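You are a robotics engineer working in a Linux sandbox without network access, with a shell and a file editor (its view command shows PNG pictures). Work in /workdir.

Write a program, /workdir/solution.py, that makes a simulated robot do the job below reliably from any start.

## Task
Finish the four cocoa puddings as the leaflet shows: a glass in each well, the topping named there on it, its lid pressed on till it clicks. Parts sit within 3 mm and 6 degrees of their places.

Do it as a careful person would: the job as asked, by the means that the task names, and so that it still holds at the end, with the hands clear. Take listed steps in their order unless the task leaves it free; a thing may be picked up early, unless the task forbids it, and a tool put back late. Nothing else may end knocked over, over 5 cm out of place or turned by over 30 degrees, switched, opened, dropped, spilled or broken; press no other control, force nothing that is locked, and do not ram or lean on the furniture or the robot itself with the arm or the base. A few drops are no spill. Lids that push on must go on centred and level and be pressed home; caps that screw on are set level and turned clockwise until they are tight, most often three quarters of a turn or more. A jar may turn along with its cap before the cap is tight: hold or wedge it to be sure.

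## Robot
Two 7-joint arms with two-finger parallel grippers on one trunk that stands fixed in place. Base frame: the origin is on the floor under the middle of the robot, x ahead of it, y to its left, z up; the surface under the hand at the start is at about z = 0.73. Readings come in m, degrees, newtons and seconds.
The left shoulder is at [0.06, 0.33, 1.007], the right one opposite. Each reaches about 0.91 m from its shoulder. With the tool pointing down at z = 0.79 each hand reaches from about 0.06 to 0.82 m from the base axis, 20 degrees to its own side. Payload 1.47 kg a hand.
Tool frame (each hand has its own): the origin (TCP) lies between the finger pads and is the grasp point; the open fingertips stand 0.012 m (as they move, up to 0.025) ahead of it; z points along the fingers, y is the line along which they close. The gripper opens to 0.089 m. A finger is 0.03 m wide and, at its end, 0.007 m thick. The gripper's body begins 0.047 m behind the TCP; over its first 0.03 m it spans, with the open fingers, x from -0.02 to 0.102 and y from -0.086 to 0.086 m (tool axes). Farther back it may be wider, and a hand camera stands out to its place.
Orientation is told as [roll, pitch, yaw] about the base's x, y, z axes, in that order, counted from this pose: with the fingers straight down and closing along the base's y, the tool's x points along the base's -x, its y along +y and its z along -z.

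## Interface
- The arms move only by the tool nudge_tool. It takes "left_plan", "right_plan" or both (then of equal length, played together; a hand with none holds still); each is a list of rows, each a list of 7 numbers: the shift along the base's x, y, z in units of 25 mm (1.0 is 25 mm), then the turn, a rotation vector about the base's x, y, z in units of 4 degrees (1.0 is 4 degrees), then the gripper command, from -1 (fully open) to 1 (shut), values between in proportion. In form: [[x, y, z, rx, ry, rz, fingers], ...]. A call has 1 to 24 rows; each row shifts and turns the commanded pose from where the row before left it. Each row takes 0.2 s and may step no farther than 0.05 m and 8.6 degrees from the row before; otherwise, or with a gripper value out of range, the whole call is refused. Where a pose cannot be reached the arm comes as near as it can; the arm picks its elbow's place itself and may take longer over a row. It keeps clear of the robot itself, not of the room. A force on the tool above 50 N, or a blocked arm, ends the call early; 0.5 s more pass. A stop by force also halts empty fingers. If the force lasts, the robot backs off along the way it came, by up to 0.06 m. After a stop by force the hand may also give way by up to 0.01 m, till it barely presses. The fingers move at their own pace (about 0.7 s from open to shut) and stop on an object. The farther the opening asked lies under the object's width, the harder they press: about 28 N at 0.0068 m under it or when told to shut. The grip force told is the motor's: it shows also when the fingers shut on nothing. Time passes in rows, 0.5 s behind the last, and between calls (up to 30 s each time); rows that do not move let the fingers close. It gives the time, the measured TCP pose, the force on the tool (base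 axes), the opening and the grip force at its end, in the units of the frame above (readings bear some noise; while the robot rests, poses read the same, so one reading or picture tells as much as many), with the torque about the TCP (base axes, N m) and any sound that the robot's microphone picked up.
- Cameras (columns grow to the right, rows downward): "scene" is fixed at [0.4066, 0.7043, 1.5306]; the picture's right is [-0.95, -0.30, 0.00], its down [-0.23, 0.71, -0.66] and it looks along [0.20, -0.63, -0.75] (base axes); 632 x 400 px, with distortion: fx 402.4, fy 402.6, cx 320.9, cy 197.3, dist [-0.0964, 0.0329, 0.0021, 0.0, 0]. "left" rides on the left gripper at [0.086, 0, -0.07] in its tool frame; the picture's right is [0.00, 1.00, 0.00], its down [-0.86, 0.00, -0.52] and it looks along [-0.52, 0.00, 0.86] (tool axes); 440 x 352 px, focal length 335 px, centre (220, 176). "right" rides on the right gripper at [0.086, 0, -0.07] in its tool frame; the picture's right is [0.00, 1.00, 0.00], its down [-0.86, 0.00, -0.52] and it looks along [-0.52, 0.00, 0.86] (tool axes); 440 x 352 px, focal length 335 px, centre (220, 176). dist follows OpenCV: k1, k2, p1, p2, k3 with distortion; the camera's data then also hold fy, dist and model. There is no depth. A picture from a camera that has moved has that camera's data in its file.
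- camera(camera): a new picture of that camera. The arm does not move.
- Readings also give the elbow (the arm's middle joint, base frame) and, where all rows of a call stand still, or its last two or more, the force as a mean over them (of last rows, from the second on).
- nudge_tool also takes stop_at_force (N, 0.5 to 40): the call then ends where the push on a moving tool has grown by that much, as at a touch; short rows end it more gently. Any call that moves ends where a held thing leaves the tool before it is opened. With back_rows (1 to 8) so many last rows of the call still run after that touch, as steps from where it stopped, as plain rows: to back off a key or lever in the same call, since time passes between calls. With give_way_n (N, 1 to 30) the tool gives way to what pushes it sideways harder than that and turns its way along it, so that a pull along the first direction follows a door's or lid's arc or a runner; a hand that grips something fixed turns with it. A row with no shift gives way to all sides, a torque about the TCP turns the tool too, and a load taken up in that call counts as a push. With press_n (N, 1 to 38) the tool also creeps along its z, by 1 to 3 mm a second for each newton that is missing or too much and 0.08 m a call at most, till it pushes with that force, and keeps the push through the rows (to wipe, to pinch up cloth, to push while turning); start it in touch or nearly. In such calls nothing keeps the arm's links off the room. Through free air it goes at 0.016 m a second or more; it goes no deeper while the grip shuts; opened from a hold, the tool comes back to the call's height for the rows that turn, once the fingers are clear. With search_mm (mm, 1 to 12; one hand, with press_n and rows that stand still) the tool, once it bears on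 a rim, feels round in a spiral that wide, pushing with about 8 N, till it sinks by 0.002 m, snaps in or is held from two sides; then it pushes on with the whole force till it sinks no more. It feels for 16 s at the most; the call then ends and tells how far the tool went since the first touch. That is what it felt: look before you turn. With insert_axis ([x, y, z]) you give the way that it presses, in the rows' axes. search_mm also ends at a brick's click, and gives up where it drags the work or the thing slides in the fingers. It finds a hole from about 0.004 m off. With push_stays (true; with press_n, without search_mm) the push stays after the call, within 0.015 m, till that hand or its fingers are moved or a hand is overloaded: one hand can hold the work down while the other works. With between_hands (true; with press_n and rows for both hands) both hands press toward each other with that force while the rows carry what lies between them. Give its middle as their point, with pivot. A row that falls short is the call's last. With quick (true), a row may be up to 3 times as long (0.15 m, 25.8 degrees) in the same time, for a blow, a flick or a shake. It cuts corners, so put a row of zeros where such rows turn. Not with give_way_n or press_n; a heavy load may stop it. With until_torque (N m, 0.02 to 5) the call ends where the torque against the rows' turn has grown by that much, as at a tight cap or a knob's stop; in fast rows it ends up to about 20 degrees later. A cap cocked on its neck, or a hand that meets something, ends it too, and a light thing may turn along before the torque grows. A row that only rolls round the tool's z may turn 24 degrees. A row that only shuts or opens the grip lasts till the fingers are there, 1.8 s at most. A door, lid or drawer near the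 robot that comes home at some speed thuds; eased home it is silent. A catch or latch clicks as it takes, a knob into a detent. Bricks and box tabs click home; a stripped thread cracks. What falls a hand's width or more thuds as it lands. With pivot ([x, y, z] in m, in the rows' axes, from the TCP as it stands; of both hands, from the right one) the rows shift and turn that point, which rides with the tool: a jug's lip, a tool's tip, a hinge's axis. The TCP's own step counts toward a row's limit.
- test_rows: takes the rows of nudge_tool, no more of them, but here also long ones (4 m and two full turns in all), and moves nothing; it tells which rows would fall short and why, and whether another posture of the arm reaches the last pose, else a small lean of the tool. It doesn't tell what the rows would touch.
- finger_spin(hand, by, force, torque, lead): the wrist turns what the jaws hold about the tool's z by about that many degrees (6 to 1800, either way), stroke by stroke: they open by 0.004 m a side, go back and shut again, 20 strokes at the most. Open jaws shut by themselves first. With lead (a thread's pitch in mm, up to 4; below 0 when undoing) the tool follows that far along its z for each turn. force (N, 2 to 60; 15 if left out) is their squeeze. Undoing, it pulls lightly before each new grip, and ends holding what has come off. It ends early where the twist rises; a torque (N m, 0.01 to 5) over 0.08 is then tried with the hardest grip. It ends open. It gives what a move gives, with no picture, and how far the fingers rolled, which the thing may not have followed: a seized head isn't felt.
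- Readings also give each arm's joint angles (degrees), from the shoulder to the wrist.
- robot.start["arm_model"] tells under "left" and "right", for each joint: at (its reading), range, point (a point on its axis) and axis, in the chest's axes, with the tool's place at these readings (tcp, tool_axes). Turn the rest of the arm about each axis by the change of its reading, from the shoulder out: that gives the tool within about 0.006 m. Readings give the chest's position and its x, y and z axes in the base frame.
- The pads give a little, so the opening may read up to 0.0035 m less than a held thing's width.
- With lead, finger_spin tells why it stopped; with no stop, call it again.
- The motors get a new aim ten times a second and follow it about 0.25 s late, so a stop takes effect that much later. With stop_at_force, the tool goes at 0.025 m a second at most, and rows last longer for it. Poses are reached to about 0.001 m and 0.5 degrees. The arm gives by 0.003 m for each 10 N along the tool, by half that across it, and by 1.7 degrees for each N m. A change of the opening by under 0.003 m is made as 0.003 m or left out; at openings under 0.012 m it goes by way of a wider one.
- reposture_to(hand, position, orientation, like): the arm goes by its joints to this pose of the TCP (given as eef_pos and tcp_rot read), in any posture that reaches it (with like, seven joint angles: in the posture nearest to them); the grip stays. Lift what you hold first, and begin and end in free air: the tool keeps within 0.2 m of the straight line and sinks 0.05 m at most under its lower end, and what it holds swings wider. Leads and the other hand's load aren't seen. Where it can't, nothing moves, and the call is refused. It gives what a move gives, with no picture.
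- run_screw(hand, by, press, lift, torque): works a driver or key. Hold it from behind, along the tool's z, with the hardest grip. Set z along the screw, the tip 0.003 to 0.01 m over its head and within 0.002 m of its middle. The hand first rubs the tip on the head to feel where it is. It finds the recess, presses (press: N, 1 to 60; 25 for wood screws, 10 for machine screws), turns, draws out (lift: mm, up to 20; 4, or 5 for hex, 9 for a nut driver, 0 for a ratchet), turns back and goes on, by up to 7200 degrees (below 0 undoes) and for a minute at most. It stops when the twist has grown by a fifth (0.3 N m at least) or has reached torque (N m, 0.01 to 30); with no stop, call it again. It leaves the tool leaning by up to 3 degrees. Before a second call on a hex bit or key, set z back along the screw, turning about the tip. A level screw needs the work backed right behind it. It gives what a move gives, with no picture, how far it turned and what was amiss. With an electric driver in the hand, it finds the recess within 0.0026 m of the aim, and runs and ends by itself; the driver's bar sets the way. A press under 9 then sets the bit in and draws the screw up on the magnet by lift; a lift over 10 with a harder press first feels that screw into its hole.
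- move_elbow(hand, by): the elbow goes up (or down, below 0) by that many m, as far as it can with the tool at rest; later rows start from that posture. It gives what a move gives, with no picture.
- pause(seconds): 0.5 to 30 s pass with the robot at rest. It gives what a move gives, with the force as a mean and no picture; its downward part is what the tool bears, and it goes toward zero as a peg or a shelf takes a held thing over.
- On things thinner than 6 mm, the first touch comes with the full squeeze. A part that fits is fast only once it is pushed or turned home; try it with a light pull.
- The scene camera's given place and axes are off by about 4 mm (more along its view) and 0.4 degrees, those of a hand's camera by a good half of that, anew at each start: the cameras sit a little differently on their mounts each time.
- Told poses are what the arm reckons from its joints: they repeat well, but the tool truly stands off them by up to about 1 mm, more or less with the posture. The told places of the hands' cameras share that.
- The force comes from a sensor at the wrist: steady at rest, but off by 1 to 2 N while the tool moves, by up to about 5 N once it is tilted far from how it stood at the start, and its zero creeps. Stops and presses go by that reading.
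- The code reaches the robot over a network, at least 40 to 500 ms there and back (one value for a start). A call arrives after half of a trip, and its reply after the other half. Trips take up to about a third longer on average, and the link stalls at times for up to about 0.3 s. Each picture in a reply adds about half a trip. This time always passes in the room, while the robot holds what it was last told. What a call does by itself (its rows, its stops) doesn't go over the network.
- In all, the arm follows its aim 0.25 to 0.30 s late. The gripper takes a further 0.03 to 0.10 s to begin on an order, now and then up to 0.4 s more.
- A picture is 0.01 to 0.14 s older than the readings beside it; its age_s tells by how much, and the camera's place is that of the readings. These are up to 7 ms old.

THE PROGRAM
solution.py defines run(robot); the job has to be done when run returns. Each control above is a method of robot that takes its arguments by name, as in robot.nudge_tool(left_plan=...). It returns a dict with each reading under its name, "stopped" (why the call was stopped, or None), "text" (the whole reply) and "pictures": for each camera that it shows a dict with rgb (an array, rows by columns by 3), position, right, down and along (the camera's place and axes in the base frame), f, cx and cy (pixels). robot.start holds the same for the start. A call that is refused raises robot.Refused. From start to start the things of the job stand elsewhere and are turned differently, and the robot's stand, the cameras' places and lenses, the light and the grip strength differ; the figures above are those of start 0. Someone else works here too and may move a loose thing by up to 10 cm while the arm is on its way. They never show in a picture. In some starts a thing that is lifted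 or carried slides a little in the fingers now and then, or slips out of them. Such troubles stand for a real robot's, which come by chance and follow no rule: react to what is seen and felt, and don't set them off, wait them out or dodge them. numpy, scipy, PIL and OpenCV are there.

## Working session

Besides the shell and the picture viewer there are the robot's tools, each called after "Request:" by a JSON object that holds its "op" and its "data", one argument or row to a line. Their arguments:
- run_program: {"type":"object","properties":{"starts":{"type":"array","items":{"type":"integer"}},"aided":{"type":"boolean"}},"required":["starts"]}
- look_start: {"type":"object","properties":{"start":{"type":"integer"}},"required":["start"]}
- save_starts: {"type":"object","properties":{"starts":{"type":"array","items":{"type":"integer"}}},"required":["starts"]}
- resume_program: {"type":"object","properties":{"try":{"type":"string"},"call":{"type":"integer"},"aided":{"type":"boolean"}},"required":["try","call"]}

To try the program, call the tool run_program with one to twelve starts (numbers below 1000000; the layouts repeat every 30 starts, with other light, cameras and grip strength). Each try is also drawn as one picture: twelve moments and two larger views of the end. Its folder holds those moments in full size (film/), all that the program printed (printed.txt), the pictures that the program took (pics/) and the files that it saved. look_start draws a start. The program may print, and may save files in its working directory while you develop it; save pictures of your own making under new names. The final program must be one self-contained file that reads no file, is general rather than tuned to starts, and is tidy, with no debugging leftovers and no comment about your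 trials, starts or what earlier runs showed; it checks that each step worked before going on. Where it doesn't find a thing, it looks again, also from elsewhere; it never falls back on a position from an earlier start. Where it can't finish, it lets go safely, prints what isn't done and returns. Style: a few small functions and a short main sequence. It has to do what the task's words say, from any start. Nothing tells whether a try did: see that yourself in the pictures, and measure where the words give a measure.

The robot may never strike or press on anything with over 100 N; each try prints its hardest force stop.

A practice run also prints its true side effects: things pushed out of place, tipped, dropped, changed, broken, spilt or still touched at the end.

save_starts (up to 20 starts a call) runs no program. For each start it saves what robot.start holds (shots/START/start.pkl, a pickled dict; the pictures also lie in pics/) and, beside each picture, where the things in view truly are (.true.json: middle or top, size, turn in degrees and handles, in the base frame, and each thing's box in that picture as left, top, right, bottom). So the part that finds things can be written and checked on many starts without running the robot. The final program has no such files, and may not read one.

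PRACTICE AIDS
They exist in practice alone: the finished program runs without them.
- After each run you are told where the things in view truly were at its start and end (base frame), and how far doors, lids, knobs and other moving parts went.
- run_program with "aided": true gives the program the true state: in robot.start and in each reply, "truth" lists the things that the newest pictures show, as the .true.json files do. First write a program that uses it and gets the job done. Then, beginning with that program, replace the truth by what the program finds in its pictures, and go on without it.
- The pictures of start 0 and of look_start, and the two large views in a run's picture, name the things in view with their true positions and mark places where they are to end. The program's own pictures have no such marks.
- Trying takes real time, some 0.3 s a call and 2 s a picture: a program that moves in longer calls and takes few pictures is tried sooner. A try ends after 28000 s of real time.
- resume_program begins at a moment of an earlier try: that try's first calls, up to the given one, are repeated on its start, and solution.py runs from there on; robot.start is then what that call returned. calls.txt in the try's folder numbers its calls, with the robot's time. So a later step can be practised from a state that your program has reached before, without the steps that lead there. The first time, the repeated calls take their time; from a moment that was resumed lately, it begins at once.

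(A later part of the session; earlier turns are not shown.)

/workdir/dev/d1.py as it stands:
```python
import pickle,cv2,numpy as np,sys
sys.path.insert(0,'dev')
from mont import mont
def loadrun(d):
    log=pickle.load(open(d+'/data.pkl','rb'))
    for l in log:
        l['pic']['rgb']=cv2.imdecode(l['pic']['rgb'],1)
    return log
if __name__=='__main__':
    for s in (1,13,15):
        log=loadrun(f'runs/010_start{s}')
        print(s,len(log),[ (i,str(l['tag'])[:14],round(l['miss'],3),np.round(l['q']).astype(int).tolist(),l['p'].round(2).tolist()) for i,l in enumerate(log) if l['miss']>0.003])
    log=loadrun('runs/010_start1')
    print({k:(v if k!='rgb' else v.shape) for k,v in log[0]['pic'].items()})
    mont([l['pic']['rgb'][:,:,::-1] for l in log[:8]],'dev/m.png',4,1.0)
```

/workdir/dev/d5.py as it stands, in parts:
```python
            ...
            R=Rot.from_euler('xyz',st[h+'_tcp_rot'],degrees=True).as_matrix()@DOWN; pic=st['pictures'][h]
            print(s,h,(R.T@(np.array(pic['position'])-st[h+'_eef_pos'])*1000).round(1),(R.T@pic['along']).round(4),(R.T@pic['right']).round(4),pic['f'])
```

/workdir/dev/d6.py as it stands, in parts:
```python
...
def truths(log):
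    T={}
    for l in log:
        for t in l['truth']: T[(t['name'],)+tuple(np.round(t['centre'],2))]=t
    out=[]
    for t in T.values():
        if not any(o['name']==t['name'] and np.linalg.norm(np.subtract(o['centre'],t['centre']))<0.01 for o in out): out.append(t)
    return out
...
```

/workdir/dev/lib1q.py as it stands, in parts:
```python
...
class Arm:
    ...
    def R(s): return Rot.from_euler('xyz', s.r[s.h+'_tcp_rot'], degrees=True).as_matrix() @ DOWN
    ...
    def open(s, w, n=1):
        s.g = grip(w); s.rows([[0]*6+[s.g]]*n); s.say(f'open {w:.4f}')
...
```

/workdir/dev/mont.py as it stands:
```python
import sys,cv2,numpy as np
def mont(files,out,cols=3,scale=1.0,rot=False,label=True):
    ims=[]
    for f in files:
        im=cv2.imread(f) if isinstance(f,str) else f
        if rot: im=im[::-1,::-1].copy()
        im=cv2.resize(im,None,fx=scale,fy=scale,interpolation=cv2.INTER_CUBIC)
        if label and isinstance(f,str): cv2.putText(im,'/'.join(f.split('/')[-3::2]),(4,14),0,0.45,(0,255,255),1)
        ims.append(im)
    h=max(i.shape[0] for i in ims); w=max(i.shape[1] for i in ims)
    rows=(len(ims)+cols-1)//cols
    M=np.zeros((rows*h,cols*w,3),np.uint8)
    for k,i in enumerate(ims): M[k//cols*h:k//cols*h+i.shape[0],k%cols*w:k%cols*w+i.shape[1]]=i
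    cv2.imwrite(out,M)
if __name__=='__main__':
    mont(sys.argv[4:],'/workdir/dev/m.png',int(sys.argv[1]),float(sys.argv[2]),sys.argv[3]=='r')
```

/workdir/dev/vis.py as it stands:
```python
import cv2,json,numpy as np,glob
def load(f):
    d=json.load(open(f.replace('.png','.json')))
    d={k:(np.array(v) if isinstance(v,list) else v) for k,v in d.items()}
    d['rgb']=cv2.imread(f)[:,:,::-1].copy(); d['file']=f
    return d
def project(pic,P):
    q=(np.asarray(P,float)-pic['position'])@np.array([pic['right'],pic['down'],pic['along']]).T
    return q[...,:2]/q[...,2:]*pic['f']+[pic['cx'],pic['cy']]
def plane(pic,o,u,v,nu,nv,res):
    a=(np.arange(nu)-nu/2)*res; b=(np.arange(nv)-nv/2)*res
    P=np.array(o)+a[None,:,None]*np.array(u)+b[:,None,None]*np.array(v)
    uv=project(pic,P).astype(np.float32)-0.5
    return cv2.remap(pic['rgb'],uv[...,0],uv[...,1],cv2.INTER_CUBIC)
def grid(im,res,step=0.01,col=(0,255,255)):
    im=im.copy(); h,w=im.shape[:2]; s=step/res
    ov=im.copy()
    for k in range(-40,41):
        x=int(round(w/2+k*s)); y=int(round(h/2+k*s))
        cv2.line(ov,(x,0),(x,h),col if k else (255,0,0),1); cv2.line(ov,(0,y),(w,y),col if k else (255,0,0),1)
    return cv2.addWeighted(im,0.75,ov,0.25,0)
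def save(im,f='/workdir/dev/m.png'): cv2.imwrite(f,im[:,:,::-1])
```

View /workdir/dev/m.png

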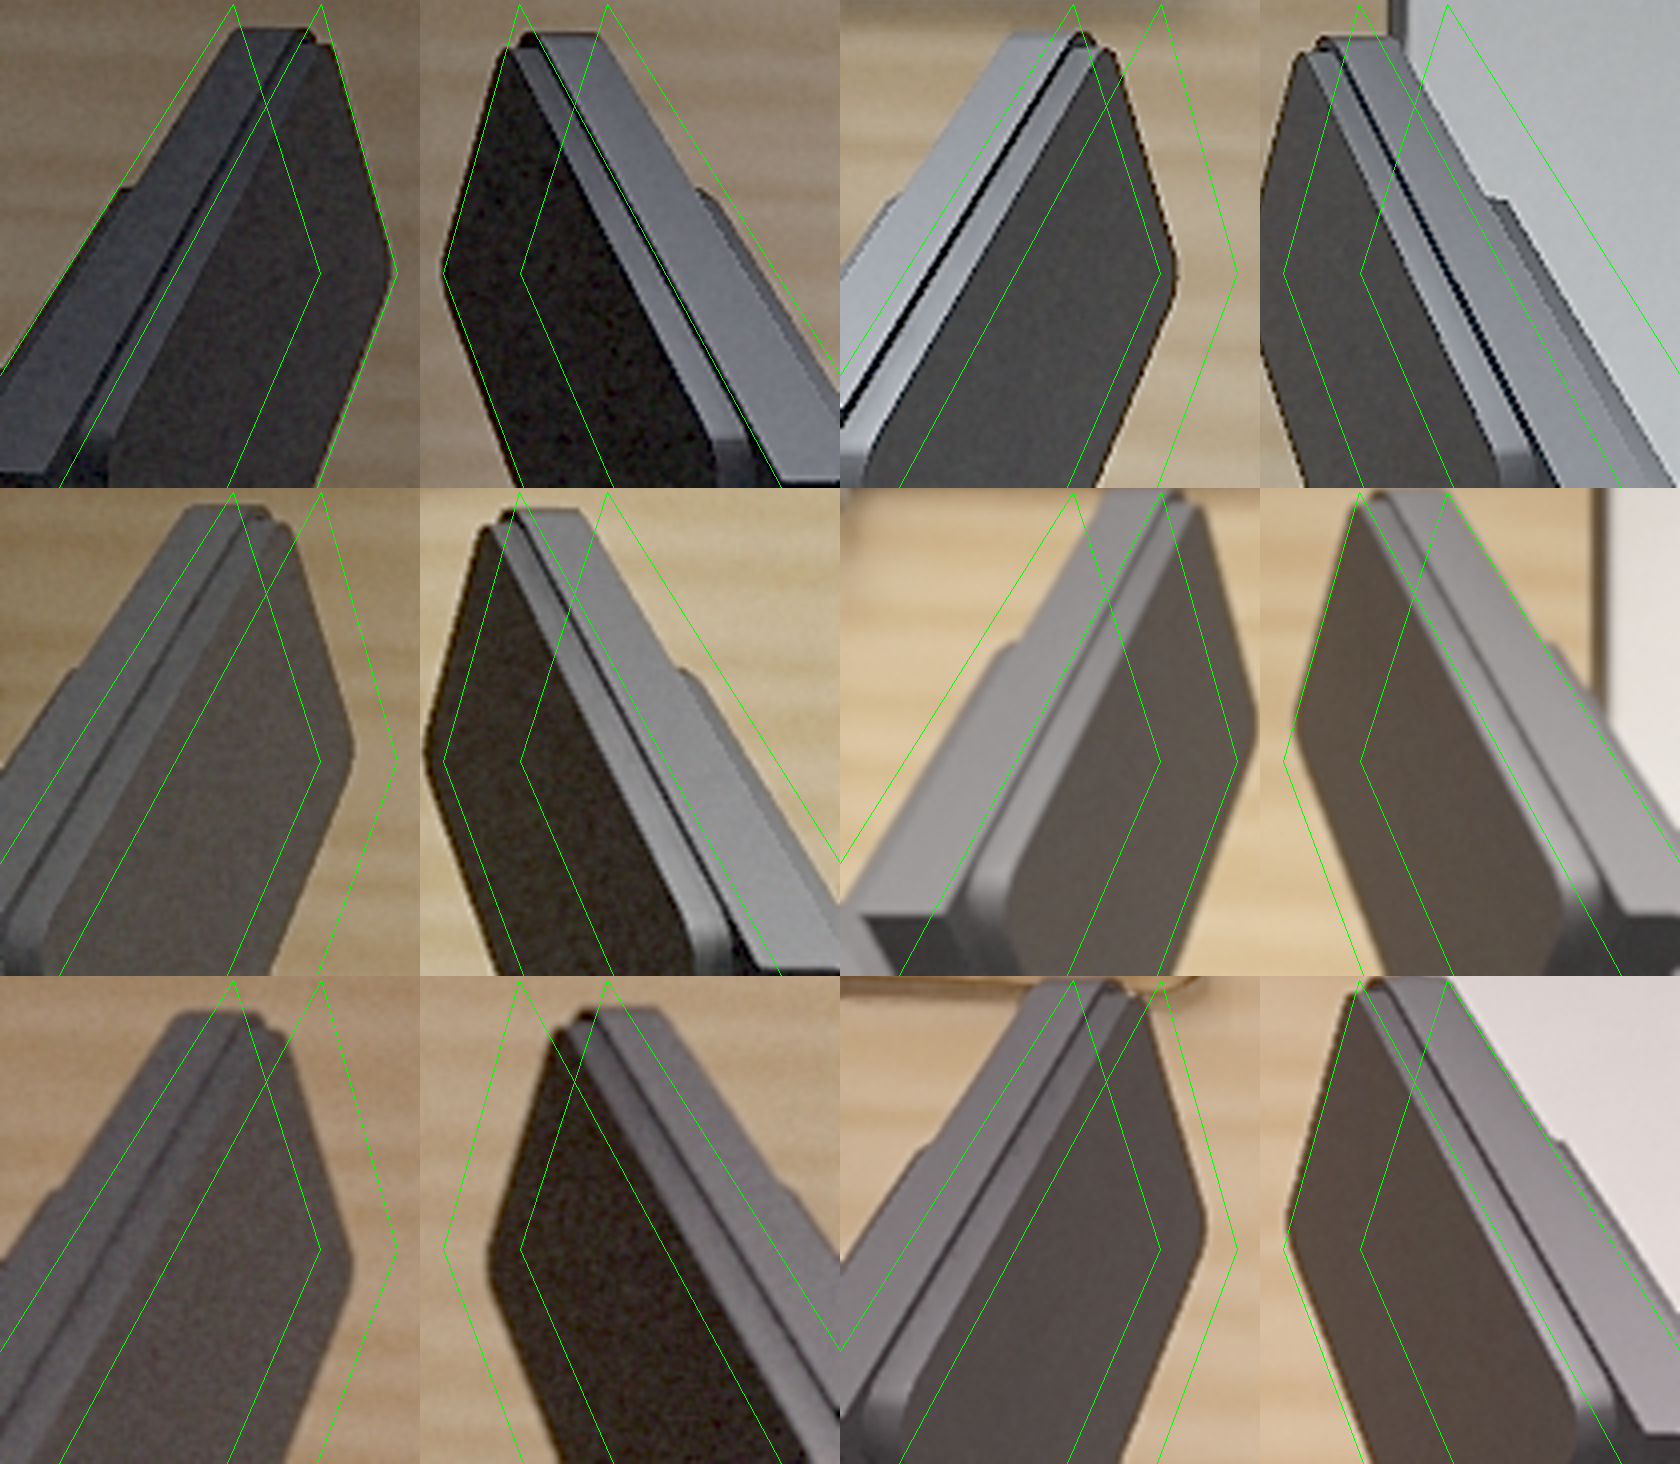

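```bash
mkdir -p /workdir/src && cd /workdir && cat > src/a_base.py <<'EOF'
"""Finishes four cocoa puddings: glasses into the wells, then the toppings, then the lids.

Lengths are in metres and angles in degrees, in the robot's base frame unless told otherwise.
"""
import itertools
import warnings
from collections import namedtuple

import cv2
import numpy as np
from scipy.spatial.transform import Rotation

UP = np.array([0.0, 0.0, 1.0])
TABLE, BOARD_TOP, WELL_FLOOR, BLOCK_TOP = 0.730, 0.740, 0.740, 0.756
BLOCK_SIZE = (0.176, 0.196)
BOARD_SIZES = ((0.26, 0.30), (0.18, 0.26))
LEAFLET_WIDTH = 0.42
WELLS = np.array([(-0.044, 0.058), (0.044, 0.058), (-0.044, -0.036), (0.044, -0.036)])
LABELS = WELLS - (0, 0.043)
LABEL_SIZE = (0.074, 0.0155)
PUDDING_TOP, LID_SEAT = 0.054, 0.055           # heights over a glass's foot
TOPPINGS = ('meringue', 'strawberry', 'truffle', 'macaron')    # in the leaflet's order

# shape: (radius, height) corners of the part that shows its colour
# tint: weights on (log R/G, log B/G, log G) that set it off from wood, and contrast: by how much
# waist: height at which it is gripped, and width: its width there
Kind = namedtuple('Kind', 'shape tint contrast radius height waist width')


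def mm(*values):
    return np.array(values, float) / 1000


BALL = [(12.8 * np.cos(a), 9.2 + 12.8 * np.sin(a)) for a in np.radians(np.arange(-46, 91, 8.5))]
KINDS = {
    'lid': Kind(mm((29.25, 0), (29.25, 8)), (1, 1, 0), 0.5, *mm(29.5, 34, 15, 51.5)),
    'glass': Kind(mm((24, 54)), (1, 1, 0), 0.25, *mm(26, 62, 42, 52)),
    'strawberry': Kind(mm((7, 0), (13, 4), (12, 9), (9, 17), (3, 24)), (1, 0, 0), 0.7,
                       *mm(13, 24, 6, 25.6)),
    'macaron': Kind(mm((12, 0), (15, 3), (15, 15), (12, 18)), (-1, -1, 0), 0.55,
                    *mm(15, 18, 13, 29.3)),
    'meringue': Kind(mm((10, 0), (12.5, 4), (10.5, 10), (6, 17), (1, 24)), (-1, 1, 0.4), 0.6,
                     *mm(12.5, 24, 6, 24.3)),
    'truffle': Kind(mm(*BALL), (1, 1, -0.3), 0.35, *mm(13, 22, 9, 25.5)),
}

OPEN = 0.0888
SHOULDERS = {'left': np.array([0.06, 0.33, 1.007]), 'right': np.array([0.06, -0.33, 1.007])}
CAMERA = np.array([0.086, 0, -0.07])           # in the tool frame, as are its axes
CAMERA_AXES = np.array([[0, 1, 0], [-0.856, 0, -0.517], [-0.517, 0, 0.856]])


# ---------------------------------------------------------------- geometry

def unit(v):
    return v / np.linalg.norm(v, axis=-1, keepdims=True)


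def circle(n):
    a = np.arange(n) * 2 * np.pi / n
    return np.stack([np.cos(a), np.sin(a)], -1)


def at_height(xy, z):
    xy = np.asarray(xy, float)
    return np.concatenate([xy, np.full(xy.shape[:-1] + (1,), z)], -1)


def combos(*values):
    return np.array(list(itertools.product(*values)), float)


def laid(points, pose):
    """Flat points moved to a pose (x, y, yaw), or to each of many."""
    pose = np.asarray(pose, float)[..., None, :]
    c, s = np.cos(np.radians(pose[..., 2])), np.sin(np.radians(pose[..., 2]))
    u, v = np.asarray(points).T
    return np.stack([pose[..., 0] + c * u - s * v, pose[..., 1] + s * u + c * v], -1)


def frame(size, grow=0.0, centre=(0, 0), n=12):
    """Points along the sides of a rectangle that is grown by so much."""
    (a, b), t = np.array(size) / 2, np.linspace(-0.85, 0.85, n)
    sides = [combos(t * a, (-b - grow, b + grow)), combos((-a - grow, a + grow), t * b)]
    return np.vstack(sides) + centre


def climb(score, start, span, n=9):
    """The best-scoring parameters within the span of the start, and their score."""
    best, grid = np.array(start, float), combos(*[np.linspace(-1, 1, n)] * len(start))
    for level in range(4):
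        trials = best + grid * np.array(span) / 3.5 ** level
        scores = np.nan_to_num(score(trials), nan=-9)
        best = trials[scores.argmax()]
    return best, scores.max()


def fingertip(width):
    """How far the fingertips stand ahead of the TCP at this opening."""
    return 0.012 + 0.055 * (np.sqrt(1 - (0.644 - (OPEN - width) / 0.11) ** 2) - 0.765)


def finger_boxes(width):
    """Pad, finger and knuckle of either side as (x range, y range, z range) in the tool frame."""
    y, z = width / 2, fingertip(width)
    parts = [(0.016, y, y + 0.007, z - 0.012, z), (0.016, y, y + 0.013, z - 0.042, z - 0.012),
             (0.017, y, y + 0.030, z - 0.060, z - 0.036)]
    return [((-x, x), (s * y0, s * y1), (z0, z1)) for x, y0, y1, z0, z1 in parts for s in (-1, 1)]
EOF
cat > src/b_see.py <<'EOF'


# ---------------------------------------------------------------- pictures

class View:
    """A hand camera's picture as (log R/G, log B/G, log G); NaN where something hides the room."""

    def __init__(self, picture, offset=(0, 0, 0)):
        self.axes = np.array([picture[k] for k in ('right', 'down', 'along')])
        self.eye = picture['position'] + np.array(offset) @ self.axes
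        self.f, self.centre = picture['f'], np.array([picture['cx'], picture['cy']]) - 0.5
        smooth = cv2.GaussianBlur(np.asarray(picture['rgb'], np.float32), (0, 0), 0.7)
        r, g, b = cv2.split(np.log(smooth + 6))
        self.colour = np.dstack([r - g, b - g, g])

    def project(self, points):
        q = (points - self.eye) @ self.axes.T
        return q[..., :2] / np.maximum(q[..., 2:], 0.01) * self.f + self.centre

    def rays(self, pixels):
        return unit(at_height((pixels - self.centre) / self.f, 1) @ self.axes)

    def read(self, pixels):
        grid = pixels.reshape(-1, pixels.shape[-2], 2).astype(np.float32)
        found = cv2.remap(self.colour, grid, None, cv2.INTER_LINEAR, borderValue=[np.nan] * 3)
        return found.reshape(pixels.shape[:-1] + (3,))

    def sample(self, points):
        return self.read(self.project(points))

    def hide(self, points):
        """Blanks out the hull of these points."""
        mask = np.zeros(self.colour.shape[:2], np.uint8)
        cv2.fillConvexPoly(mask, cv2.convexHull(self.project(points).round().astype(np.int32)), 1)
        self.colour[cv2.dilate(mask, np.ones((5, 5))) > 0] = np.nan


def camera_offset(pictures):
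    """Where a camera truly sits on its mount, from the edges of the open fingers."""
    y = OPEN / 2
    edges = [((-0.012, y, 0.0112), (0.012, y, 0.0112)), ((-0.0152, y, -0.008), (-0.0152, y, 0.008)),
             ((0.0150, 0.0475, 0.0112), (0.0150, 0.0500, 0.0112)),
             ((0.0160, 0.0505, 0.0), (0.0160, 0.0505, 0.008))]
    lines = np.array([np.linspace(a, b, 8) * (1, s, 1) for a, b in edges for s in (-1, 1)])
    view = View(dict(pictures[0], position=CAMERA, right=CAMERA_AXES[0], down=CAMERA_AXES[1],
                     along=CAMERA_AXES[2]))
    view.colour = np.mean([View(p).colour for p in pictures], 0) * np.float32([1, 1, 0.4])
    ends = view.project(lines)
    across = unit(ends[:, -1:] - ends[:, :1])[..., ::-1] * (1, -1)

    def sharpness(offsets):
        pixels = view.project(lines - (offsets @ CAMERA_AXES)[:, None, None])
        steps = sum(view.read((pixels + d * across).reshape(len(offsets), -1, 2))
                    - view.read((pixels - d * across).reshape(len(offsets), -1, 2)) for d in (1, 2.5))
        return np.sqrt(np.linalg.norm(steps, axis=-1)).mean(-1)

    return climb(sharpness, (0, 0, 0), mm(8, 8, 8), n=17)[0]


# ---------------------------------------------------------------- finding things

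CELL = 0.002
GRID = np.stack(np.meshgrid(np.arange(0.28, 1.0, CELL), np.arange(-0.66, 0.68, CELL),
                            indexing='ij'), -1)
PALE = np.array([-1.0, 1.0, 0.0])              # tint of marble and paper


def from_above(views, z):
    return np.array([view.sample(at_height(GRID, z)) for view in views])


def match(image, plus, minus, yaws):
    """For each cell, the best contrast of a flat pattern of points over these yaws, and that yaw."""
    half = int(np.linalg.norm(np.vstack([plus, minus]), axis=1).max() / CELL) + 2
    image = cv2.GaussianBlur(np.nan_to_num(image).astype(np.float32), (0, 0), 0.8)
    scores = []
    for yaw in yaws:
        kernel = np.zeros((2 * half + 1,) * 2, np.float32)
        for points, sign in ((plus, 1), (minus, -1)):
            cells = (laid(points, (0, 0, yaw)) / CELL).round().astype(int) + half
            np.add.at(kernel, tuple(cells.T), sign / len(points))
        scores.append(cv2.filter2D(image, -1, kernel, borderType=cv2.BORDER_CONSTANT))
    scores = np.array(scores)
    turn, row, column = np.unravel_index(scores.argmax(), scores.shape)
    return np.array([*GRID[row, column], yaws[turn]]), scores.max()


def label_frames(grow):
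    return np.vstack([frame(LABEL_SIZE, grow, centre, 8) for centre in LABELS])


def fit_block(views, pose):
    """The block's pose refined on its labels' edges, and the share of those edges that shows."""
    def contrast(poses):
        steps = [np.clip(view.sample(at_height(laid(label_frames(d), poses), BLOCK_TOP))[..., 2]
                         - view.sample(at_height(laid(label_frames(-d), poses), BLOCK_TOP))[..., 2],
                         0, 1) for view in views for d in mm(0.7, 1.6)]
        return np.nan_to_num(np.nanmean(steps, 0)).mean(-1)

    return climb(contrast, pose, (0.006, 0.006, 4))


def find_block(views):
    light = from_above(views, BLOCK_TOP)[..., 2]
    local = np.array([cv2.GaussianBlur(np.nan_to_num(v), (0, 0), 6)
                      / (cv2.GaussianBlur(np.isfinite(v).astype(np.float32), (0, 0), 6) + 1e-6)
                      for v in light])
    image = np.nanmean(np.clip(light - local, -0.5, 0.5), 0)
    pose, _ = match(image, label_frames(0.003), label_frames(-0.002), np.arange(0, 360, 3))
    return fit_block(views, pose)


def read_labels(views, block):
    """The topping that is named under each well."""
    def ink(image):
        rows, columns = np.nonzero(image > 0.5 * image.max())
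        word = image[rows.min():rows.max() + 1, columns.min():columns.max() + 1]
        word = cv2.GaussianBlur(cv2.resize(word, (120, 16), interpolation=cv2.INTER_AREA), (0, 0), 1.5)
        return unit((word - word.mean()).ravel())

    patch = combos(np.arange(0.0058, -0.006, -0.0004), np.arange(-0.0352, 0.0354, 0.0004))[:, ::-1]
    seen = []
    for centre in LABELS:
        points = at_height(laid(patch + centre, block), BLOCK_TOP).reshape(30, -1, 3)
        words = [np.exp(view.sample(points)[..., 2]) for view in views]
        seen.append([ink(w - np.percentile(w, 10)) for w in words if np.isfinite(w).all()])
    drawn = {name: ink(cv2.putText(np.zeros((80, 520), np.float32), name.upper(), (10, 60),
                                   cv2.FONT_HERSHEY_SIMPLEX, 2, 1.0, 7)) for name in TOPPINGS}
    fits = [{name: np.mean([word @ drawn[name] for word in words] or [0]) for name in TOPPINGS}
            for words in seen]
    global DBG; DBG = fits
    return max(itertools.permutations(TOPPINGS), key=lambda names: sum(map(dict.get, fits, names)))


def find_boards(views):
    """Pose and size of each board, from its edges."""
    light = from_above(views, BOARD_TOP)[..., 2]
    image = np.nanmean(np.minimum(np.hypot(*np.gradient(light, axis=(1, 2))), 0.12), 0)
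    boards = []
    for size in BOARD_SIZES:
        def contrast(poses):
            outer, edge, inner = (np.array([view.sample(at_height(laid(frame(size, d), poses), BOARD_TOP))
                                            for view in views])[..., 2] for d in mm(1.2, 0, -1.2))
            return np.nanmean(np.minimum(abs(outer - edge) + abs(edge - inner), 0.4), (0, 2))

        beside = np.vstack([frame(size, d, n=40) for d in (-0.008, 0.010)])
        pose, score = match(image, frame(size, n=40), beside, np.arange(0, 180, 1.5))
        boards.append((climb(contrast, pose, (0.003, 0.003, 1), n=5)[0], size, score))
    return boards


def find_leaflet(views):
    """The pose of the middle of the leaflet's foot; its x axis points away from the robot."""
    image = np.nanmedian([v - np.nanpercentile(v, 25) for v in from_above(views, TABLE) @ PALE], 0)
    along = np.linspace(-0.5, 0.5, 40) * (LEAFLET_WIDTH - 0.01)
    beside = combos(mm(3, 6, 9, 12, 15), np.outer((-1, 1), LEAFLET_WIDTH / 2 + mm(15, 25, 35)).ravel())
    return match(np.clip(image, 0, 0.5), combos(mm(3, 9, 20), along),
                 np.vstack([combos(mm(-3, -8), along), beside]), np.arange(-30, 31, 1.5))


def roundness(views, name, foot):
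    """For each cell, from 0 to 1: how fully an outline of this kind's size and tint closes round it."""
    kind = KINDS[name]
    radius, z = kind.shape[kind.shape[:, 0].argmax()]
    scores = []
    for colours in from_above(views, foot + (0.008 if name == 'lid' else max(z, 0.009))):
        tint = (colours @ kind.tint / kind.contrast).astype(np.float32)

        def shifted(by):
            return cv2.warpAffine(tint, np.float32([[1, 0, -by[1] / CELL], [0, 1, -by[0] / CELL]]),
                                  tint.shape[::-1], borderValue=np.nan)

        steps = []
        for way in circle(16):
            outer = shifted(way * (radius + 0.004))
            if name == 'lid':
                step = shifted(way * 0.027) - np.maximum(outer, shifted(way * 0.019))
            else:
                step = np.minimum(shifted(way * (radius - 0.004)), shifted(way * radius * 0.3)) - outer
            steps.append(np.clip(step, -0.5, 1))
        steps = np.array(steps)
        scores.append(np.where(np.isfinite(steps).sum(0) >= 13, np.nanmean(steps, 0), np.nan))
    return np.nan_to_num(np.nanmax(scores, 0))
EOF
cat > dev/t1.py <<'EOF'
import sys,glob,time,warnings; sys.path.insert(0,'dev'); warnings.simplefilter('ignore')
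from d1 import loadrun
from d6 import truths
exec(open('src/a_base.py').read()+open('src/b_see.py').read())
np.set_printoptions(suppress=True,linewidth=200)
NAME={'glass of cocoa pudding':'glass','dome lid':'lid','pistachio macaron':'macaron','chocolate truffle':'truffle','strawberry':'strawberry','meringue':'meringue'}
def mkview(l,off):
    v=View(l['pic'],off[l['hand']]); R=(np.array([l['pic'][k] for k in('right','down','along')]).T@CAMERA_AXES); p=l['pic']['position']-R@CAMERA
    for b in finger_boxes(l['w']): v.hide(p+combos(*b)@R.T)
    return v
def prep(d):
    log=loadrun(d); sv=[l for l in log if l['tag']=='survey']
    off={h:camera_offset([l['pic'] for l in sv if l['hand']==h]) for h in('left','right')}
    return log,off,[mkview(l,off) for l in sv],truths(log)
if __name__=='__main__':
  O=[]
  for d in sorted(glob.glob('runs/01[01]_*')):
    t0=time.time(); log,off,V,T=prep(d); O+=list(off.values()); t1=time.time()
    tb=[t for t in T if 'block' in t['name']][0]
    pose,sc=find_block(V); t2=time.time()
    names=read_labels(V,pose)
    err=lambda p,t:np.r_[(p[:2]-t['centre'][:2])*1000,(p[2]-t['yaw']+90)%180-90].round(1)
    s=f"{d[-2:]} {(off['left']*1000).round(1)} {(off['right']*1000).round(1)} blk {err(pose,tb)} {sc:.2f} {''.join(n[:2] for n in names)} {min(f[n]-max(v for k,v in f.items() if k!=n) for f,n in zip(DBG,names)):.2f}"
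    for (p,size,sc),nm in zip(find_boards(V),('topping board','glass board')):
        t=[t for t in T if t['name']==nm]; s+=f" B {err(p,t[0]) if t else p.round(3)} {sc:.3f}"
    p,sc=find_leaflet(V); s+=f" leaf {p.round(3)} {sc:.2f} t {t1-t0:.1f} {t2-t1:.1f} {time.time()-t2:.1f}"
    print(s)
  print(np.mean(O,0)*1000,np.std(O,0)*1000)
EOF
python3 dev/t1.py
```

```text
t1 [-3. -3. -5.] [-1.6  3.2  6.5] blk [-0.7  0.9  0. ] 0.54 stmematr 0.21 B [-1.3 -0.4  0.2] 0.029 B [  10.3 -272.    82.2] 0.031 leaf [0.84  0.018 0.   ] 0.36 t 0.5 2.0 2.7
13 [ 1.9 -0.5 -4. ] [ 0.8 -0.1  0.7] blk [-64.7  -0.9   0.2] 0.78 sttrmame -0.05 B [ 0.7 -0.5  0.1] 0.038 B [  43.7 -462.6   90. ] 0.035 leaf [0.84  0.012 0.   ] 0.29 t 0.4 2.0 2.8
15 [-2.5  2.5  3. ] [ 4.1  0.1 -1.9] blk [-64.3  -0.1  -0.3] 0.83 sttrmame -0.14 B [ -11.8 -279.5  -89.4] 0.034 B [-1.6  2.   0. ] 0.034 leaf [ 0.826  0.114 -3.   ] 0.36 t 0.4 2.0 2.8
30 [ 0.3 -0.7 -1.2] [ 4.6 -0.4 -0. ] blk [-0.9  0.2  0.4] 0.82 stmematr 0.31 B [ 18.7 426.5  -0.4] 0.035 B [-2.4  0.2 -0.2] 0.033 leaf [0.78  0.204 0.   ] 0.42 t 0.3 2.0 2.9
32 [2.9 0.8 1.3] [-1.5  1.5 -3.1] blk [-64.8  -0.2  -0.4] 0.70 sttrmame -0.09 B [ -43.2 -311.4   -0.7] 0.030 B [  58.  -210.5    5.1] 0.037 leaf [0.794 0.108 0.   ] 0.45 t 0.3 2.0 2.9
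33 [0.  2.6 5.9] [1.2 2.2 2.3] blk [-67.3   0.2   0.6] 0.61 sttrmame -0.05 B [-1.6  0.8  0.4] 0.038 B [ -66.  -473.8   85.5] 0.035 leaf [0.786 0.208 0.   ] 0.43 t 0.3 2.1 3.1
35 [-0.4  1.5  0.7] [-1.7  1.6  3.9] blk [-64.4  -0.8   0.2] 0.72 metrstma -0.10 B [-1.5  1.  -0.3] 0.041 B [-0.7  0.9  0.2] 0.039 leaf [0.834 0.116 0.   ] 0.31 t 0.3 2.2 2.9
36 [1.3 0.9 1.5] [-0.3 -0.8 -0.8] blk [ 0.4  1.1 -0.1] 0.67 stmematr 0.14 B [-5.   0.8 -0.3] 0.031 B [-5.5  1.4 -0.2] 0.034 leaf [0.788 0.13  0.   ] 0.44 t 0.3 2.0 2.8
37 [ 2.8 -3.3 -6.3] [0.6 1.7 3.7] blk [ 0.7 -3.2  0.1] 0.49 stmematr 0.15 B [ 16.5 426.7  -3.6] 0.030 B [-5.7 -2.3 -0.3] 0.036 leaf [0.892 0.18  0.   ] 0.38 t 0.3 2.0 3.0
38 [1.5 0.5 1.7] [2.4 1.2 3. ] blk [-3.3  0.7  0. ] 0.56 stmematr 0.13 B [-0.2  3.8  0.2] 0.036 B [ -81.9 -458.4  -88.1] 0.033 leaf [0.786 0.07  0.   ] 0.45 t 0.3 2.0 2.8
40 [-2.6 -0.1 -0.2] [-0.6 -0.1  0.2] blk [-64.4  -0.8  -0.1] 0.81 metrstma -0.05 B [ 47.  279.  -89.6] 0.029 B [ -20.1 -203.    -0.2] 0.038 leaf [0.792 0.082 0.   ] 0.45 t 0.3 2.0 2.9
47 [ 1.1 -0.5 -0.1] [-2.   2.  -0.8] blk [-1.3 -0.1  0.2] 0.72 stmematr 0.30 B [-1.3 -0.3 -0. ] 0.037 B [ -62.1 -472.4  -89. ] 0.036 leaf [0.788 0.114 0.   ] 0.45 t 0.3 2.1 2.9
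50 [1.1 0.5 1.8] [0.6 3.1 1.9] blk [-64.4  -5.3   0.4] 0.56 stmematr -0.06 B [ 26.1 441.   -3.6] 0.027 B [  37.5 -217.8    1.3] 0.034 leaf [0.788 0.014 0.   ] 0.42 t 0.3 2.1 2.9
51 [1.  1.4 3.5] [-1.9  0.9  2.5] blk [-65.1   1.4   0.4] 0.65 sttrmame -0.05 B [-9.8  1.9 -0.1] 0.024 B [  46.  -248.3   83.9] 0.026 leaf [0.838 0.07  0.   ] 0.42 t 0.4 2.1 3.1
56 [ 1.3  1.9 -1.9] [ 2.3 -1.  -1.2] blk [-64.5  -0.9   0.1] 0.84 sttrmame -0.07 B [-4.8  0.6 -0.2] 0.033 B [ -57.7 -466.9  -88.1] 0.033 leaf [0.792 0.12  0.   ] 0.42 t 0.4 2.2 3.1
[0.45655977 0.64849368 0.58328474] [1.93024767 1.545104   2.9092372 ]
```

```bash
cd /workdir && cat > dev/t2.py <<'EOF'
import sys; sys.path.insert(0,'dev')
from t1 import *
from mont import mont
ims=[]
for s in (37,51,40):
    log,off,V,T=prep(f'runs/011_start{s}')
    light=from_above(V,BOARD_TOP)[...,2]
    g=np.hypot(*np.gradient(light,axis=(1,2)))
    ims.append(np.nan_to_num(np.nanmean(np.minimum(g,0.15),0))/0.15)
    gx,gy=np.gradient(light,axis=(1,2))
    c=np.nanmean([v-np.nanmedian(v,(0,1)) for v in from_above(V,BOARD_TOP)],0)
    ims.append(np.nan_to_num(c[...,0]*4+0.4))
mont([cv2.cvtColor((np.clip(i,0,1)*255).astype(np.uint8)[::-1,::-1],cv2.COLOR_GRAY2BGR) for i in ims],'dev/m.png',2,1.2)
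EOF
python3 dev/t2.py
```

```text
(no output)
```

View /workdir/dev/m.png

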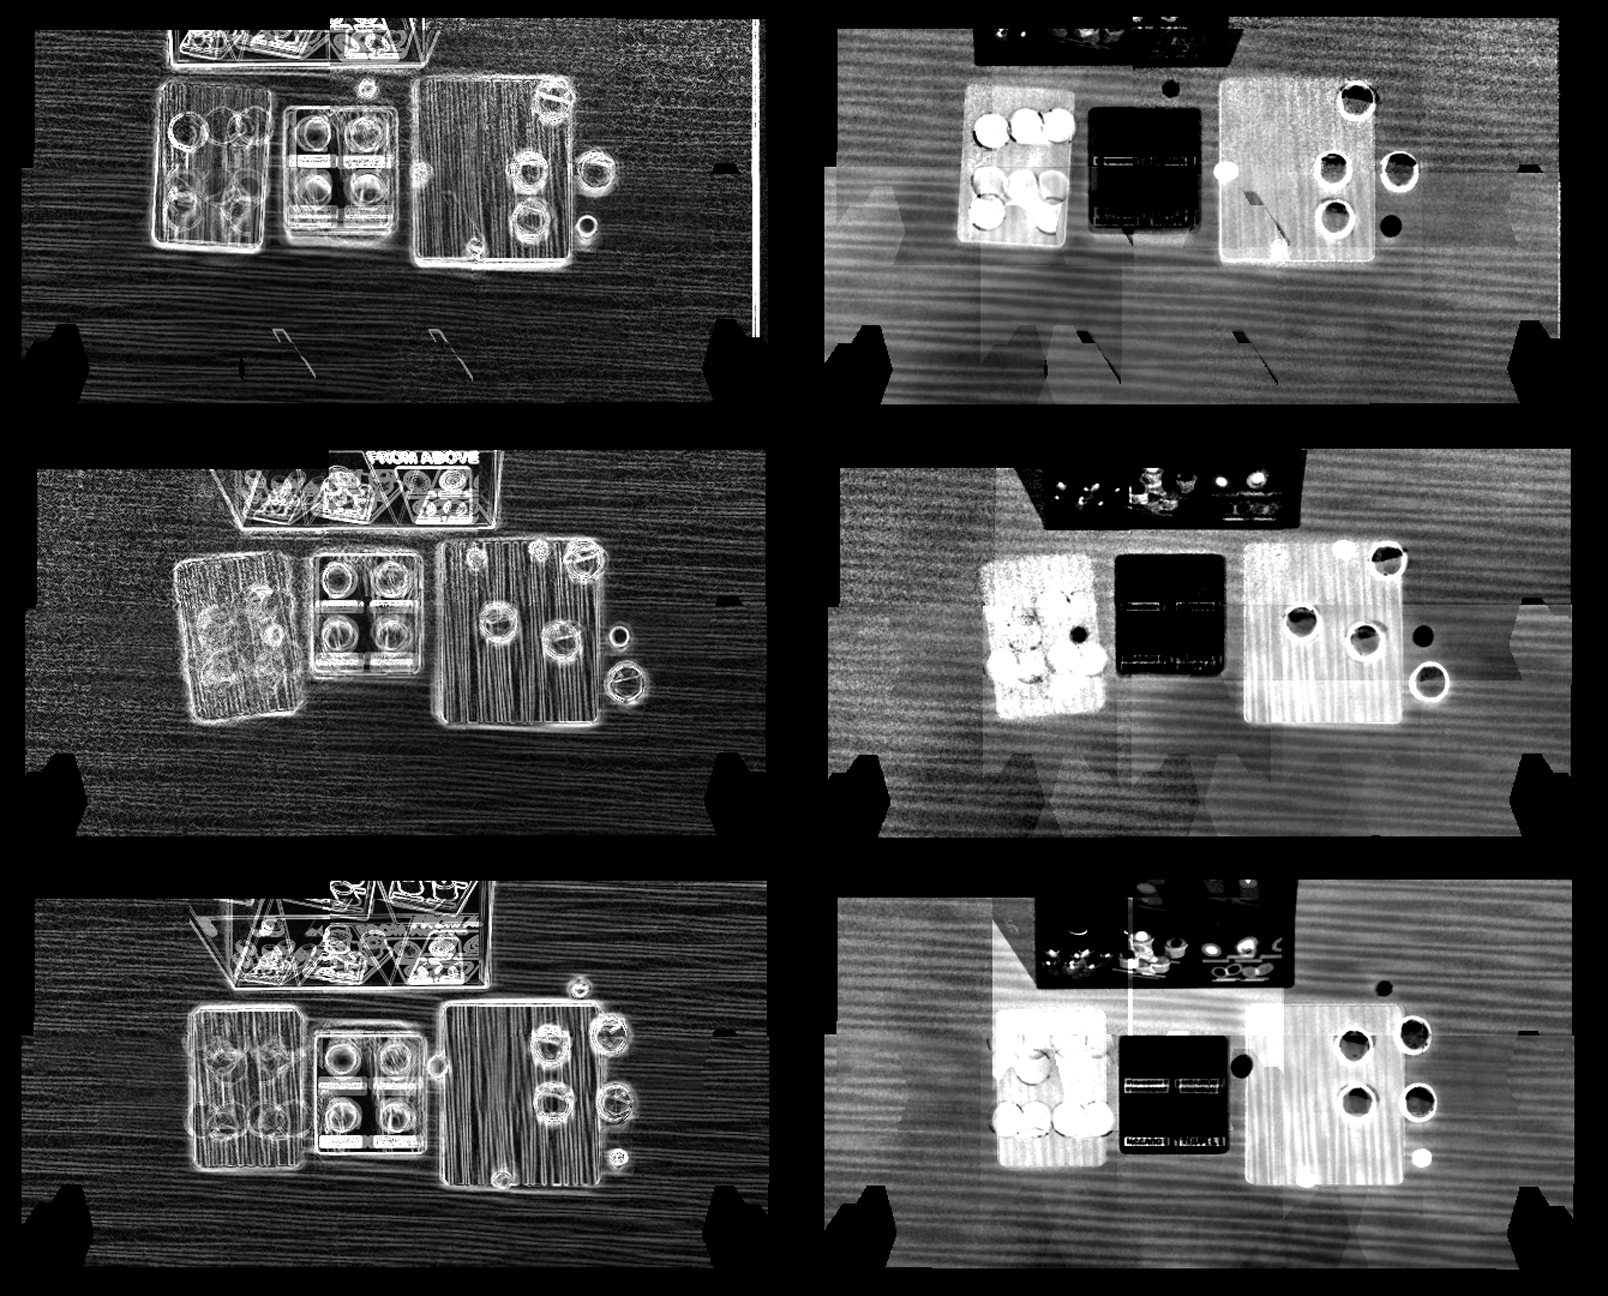

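```bash
cd /workdir && python3 - <<'EOF'
import re
s=open('src/b_see.py').read()
a=s.index('def camera_offset'); b=s.index('# ---------------------------------------------------------------- finding')
s=s[:a]+'''def camera_offset(pictures):
    """Where a camera truly sits on its mount, from the grey fingers' edges against the wood."""
    y = OPEN / 2
    edges = [((0.012, y, 0.0112), (-0.012, y, 0.0112)), ((-0.0152, y, 0.008), (-0.0152, y, -0.008)),
             ((0.0150, 0.0500, 0.0112), (0.0150, 0.0475, 0.0112)),
             ((0.0160, 0.0505, 0.0), (0.0160, 0.0505, 0.008))]
    lines = np.array([np.linspace(a, b, 8)[::s] * (1, s, 1) for a, b in edges for s in (-1, 1)])
    view = View(dict(pictures[0], position=CAMERA, right=CAMERA_AXES[0], down=CAMERA_AXES[1],
                     along=CAMERA_AXES[2]))
    view.colour = np.mean([View(p).colour for p in pictures], 0)
    ends = view.project(lines)
    inward = unit(ends[:, -1:] - ends[:, :1])[..., ::-1] * (1, -1)

    def sharpness(offsets):
        pixels = view.project(lines - (offsets @ CAMERA_AXES)[:, None, None])
        steps = sum(view.read((pixels + d * inward).reshape(len(offsets), -1, 2))
                    - view.read((pixels - d * inward).reshape(len(offsets), -1, 2)) for d in (1, 2.5))
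        return np.nan_to_num(steps @ PALE + 0.2 * np.minimum(abs(steps[..., 2]), 1.5)).mean(-1)

    global DBG2; DBG2 = view, lines
    return climb(sharpness, (0, 0, 0), mm(9, 9, 9), n=19)[0]


'''+s[b:]
a=s.index('def find_block'); b=s.index('def read_labels')
s=s[:a]+'''def relief(views, z, tint, limit):
    """A map of how far each cell's tint stands out from its surroundings."""
    maps = (from_above(views, z) @ tint).astype(np.float32)
    around = [cv2.GaussianBlur(np.nan_to_num(m), (0, 0), 6)
              / cv2.GaussianBlur(np.float32(np.isfinite(m)), (0, 0), 6) for m in maps]
    return np.nanmean(np.clip(maps / limit - np.array(around) / limit, -1, 1), 0)


def find_block(views):
    plus = np.vstack([label_frames(0.003), frame(BLOCK_SIZE, -0.003)])
    minus = np.vstack([label_frames(-0.002), frame(BLOCK_SIZE, 0.004)])
    pose, _ = match(relief(views, BLOCK_TOP, PALE + UP, 0.6), plus, minus, np.arange(0, 360, 3))
    return fit_block(views, pose)


'''+s[b:]
a=s.index('def find_boards'); b=s.index('def find_leaflet')
s=s[:a]+'''def find_boards(views):
    """Pose and size of each board; their wood is redder than the table's."""
    image = relief(views, BOARD_TOP, (1, 0, 0), 0.04)
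    found = [(*match(image, frame(size, -0.003, n=40), frame(size, 0.003, n=40), np.arange(0, 180)), size)
             for size in BOARD_SIZES]
    return [(pose, size, score) for pose, score, size in found]


'''+s[b:]
open('src/b_see.py','w').write(s)
EOF
python3 dev/t1.py
cat > dev/t3.py <<'EOF'
import sys; sys.path.insert(0,'dev')
import t1
from t1 import *
from mont import mont
ims=[]
for s in sys.argv[1:]:
    log=loadrun(glob.glob(f'runs/01[01]_start{s}')[0])
    for h in('left','right'):
        pics=[l['pic'] for l in log if l['hand']==h and l['tag']=='survey']; o=camera_offset(pics); v,lines=t1.DBG2
        im=(255*(np.mean([p['rgb'] for p in pics],0)/255.)**0.55).astype(np.uint8); im=cv2.resize(im,None,fx=4,fy=4,interpolation=cv2.INTER_CUBIC)
        for u in v.project(lines-o@CAMERA_AXES).reshape(-1,2): cv2.circle(im,tuple(((u+0.5)*4).round().astype(int)),1,(0,255,0),-1)
        ims.append(np.hstack([im[900:,80:470],im[900:,-470:-80]])[:,:,::-1])
mont(ims,'dev/m.png',2,1.0)
EOF
python3 dev/t3.py 37 1 33
```

```text
t1 [ 0.9 -2.2  5. ] [-1.6  3.1  7.4] blk [-1.5  0.2  0.1] 0.65 stmematr 0.03 B [ 21. 216.   1.] 0.702 B [-3.  2.  0.] 0.631 leaf [0.838 0.01  0.   ] 0.36 t 0.6 2.0 4.1
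13 [ 1.6 -0.5 -3.2] [ 0.7 -0.8  2. ] blk [-0.6 -0.5  0.2] 0.69 stmematr 0.40 B [-1.  0.  1.] 0.718 B [-1. -1. -1.] 0.777 leaf [0.84  0.012 0.   ] 0.29 t 0.5 2.0 3.9
15 [-2.5  2.5  3.9] [ 3.9  0.1 -1.5] blk [-0.2  2.  -0.3] 0.82 stmematr 0.39 B [ 37. 432.  -1.] 0.716 B [-2.  1.  0.] 1.007 leaf [ 0.826  0.114 -3.   ] 0.36 t 0.5 2.1 3.9
30 [ 0.3 -0.7 -0.6] [ 4.4 -0.7  0.8] blk [-0.9  0.3  0.5] 0.79 stmematr 0.30 B [ 19. 425.  -1.] 0.808 B [-1.  1. -1.] 1.004 leaf [0.78  0.204 0.   ] 0.42 t 0.4 1.9 3.3
32 [2.6 0.7 1.9] [-1.6  1.6 -2.4] blk [-0.8 -0.5 -0.4] 0.65 stmematr 0.34 B [  63. -292.   89.] 0.740 B [  70. -822.    4.] 0.728 leaf [0.794 0.108 0.   ] 0.45 t 0.3 1.8 3.0
33 [-0.1  0.6  8.6] [1.1 2.1 2.9] blk [-1.7  0.7  0.3] 0.66 stmematr 0.24 B [ 47. 249. -87.] 0.867 B [-2. -1.  0.] 1.049 leaf [0.788 0.208 0.   ] 0.43 t 0.3 1.8 3.3
35 [-0.5  1.2  1.3] [-1.5  0.1  5.9] blk [-0.4  0.7  0. ] 0.63 stmematr 0.41 B [  -9. -308.   -2.] 0.605 B [-2.  1.  1.] 0.852 leaf [0.836 0.118 0.   ] 0.32 t 0.3 1.8 3.2
36 [1.2 0.8 2.2] [-0.2 -1.3  0.4] blk [0.6 1.  0. ] 0.65 stmematr 0.15 B [ 43. 210.  89.] 0.801 B [  54. -231.    3.] 0.892 leaf [0.788 0.13  0.   ] 0.44 t 0.3 1.8 3.2
37 [-1.1 -1.2  3.4] [0.3 1.8 4.3] blk [0.  0.4 0.1] 0.65 stmematr 0.39 B [-117. -292.   89.] 0.697 B [-2.  0. -1.] 0.831 leaf [0.886 0.188 0.   ] 0.38 t 0.3 1.8 3.3
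38 [ 1.4 -2.4  6.4] [2.4 0.4 4.6] blk [-0.5  1.5  0. ] 0.75 stmematr 0.43 B [ 43. 204. -89.] 0.728 B [  27. -196.    4.] 0.796 leaf [0.788 0.07  0.   ] 0.45 t 0.3 1.8 3.1
40 [-2.7 -0.1  0.2] [-0.7 -0.   0.7] blk [-0.6 -0.7 -0.1] 0.79 stmematr 0.33 B [ 27. 474.   1.] 0.702 B [  35. -189.    1.] 0.717 leaf [0.792 0.082 0.   ] 0.45 t 0.3 1.9 3.1
47 [ 1.  -1.1  1.5] [-2.2  2.2  0.3] blk [-0.9  0.3  0.2] 0.67 stmematr 0.31 B [-27.  20.  88.] 0.708 B [1. 0. 0.] 0.935 leaf [0.788 0.116 0.   ] 0.45 t 0.4 1.9 3.5
50 [ 1.  -0.2  3.7] [0.7 3.1 2.7] blk [ 0.1 -1.1  0.4] 0.57 stmematr 0.20 B [ 1. -1.  0.] 0.692 B [ 1. -2. -1.] 1.001 leaf [0.788 0.014 0.   ] 0.42 t 0.4 2.0 3.6
51 [0.8 0.7 4.7] [-1.7  0.4  3.6] blk [-0.5  1.8  0.4] 0.64 stmematr 0.19 B [ 43. 210.  89.] 0.634 B [  48. -228.   -6.] 0.666 leaf [0.838 0.068 0.   ] 0.42 t 0.4 2.0 3.7
56 [ 1.   1.8 -1.1] [ 2.3 -1.5 -0.2] blk [-0.4 -0.4  0.2] 0.83 stmematr 0.44 B [ -7. 408.  89.] 0.699 B [0. 0. 0.] 0.887 leaf [0.792 0.12  0.   ] 0.42 t 0.4 2.0 3.6
[0.37172012 0.36122449 2.31321672] [1.75493959 1.44245163 2.81250585]
```

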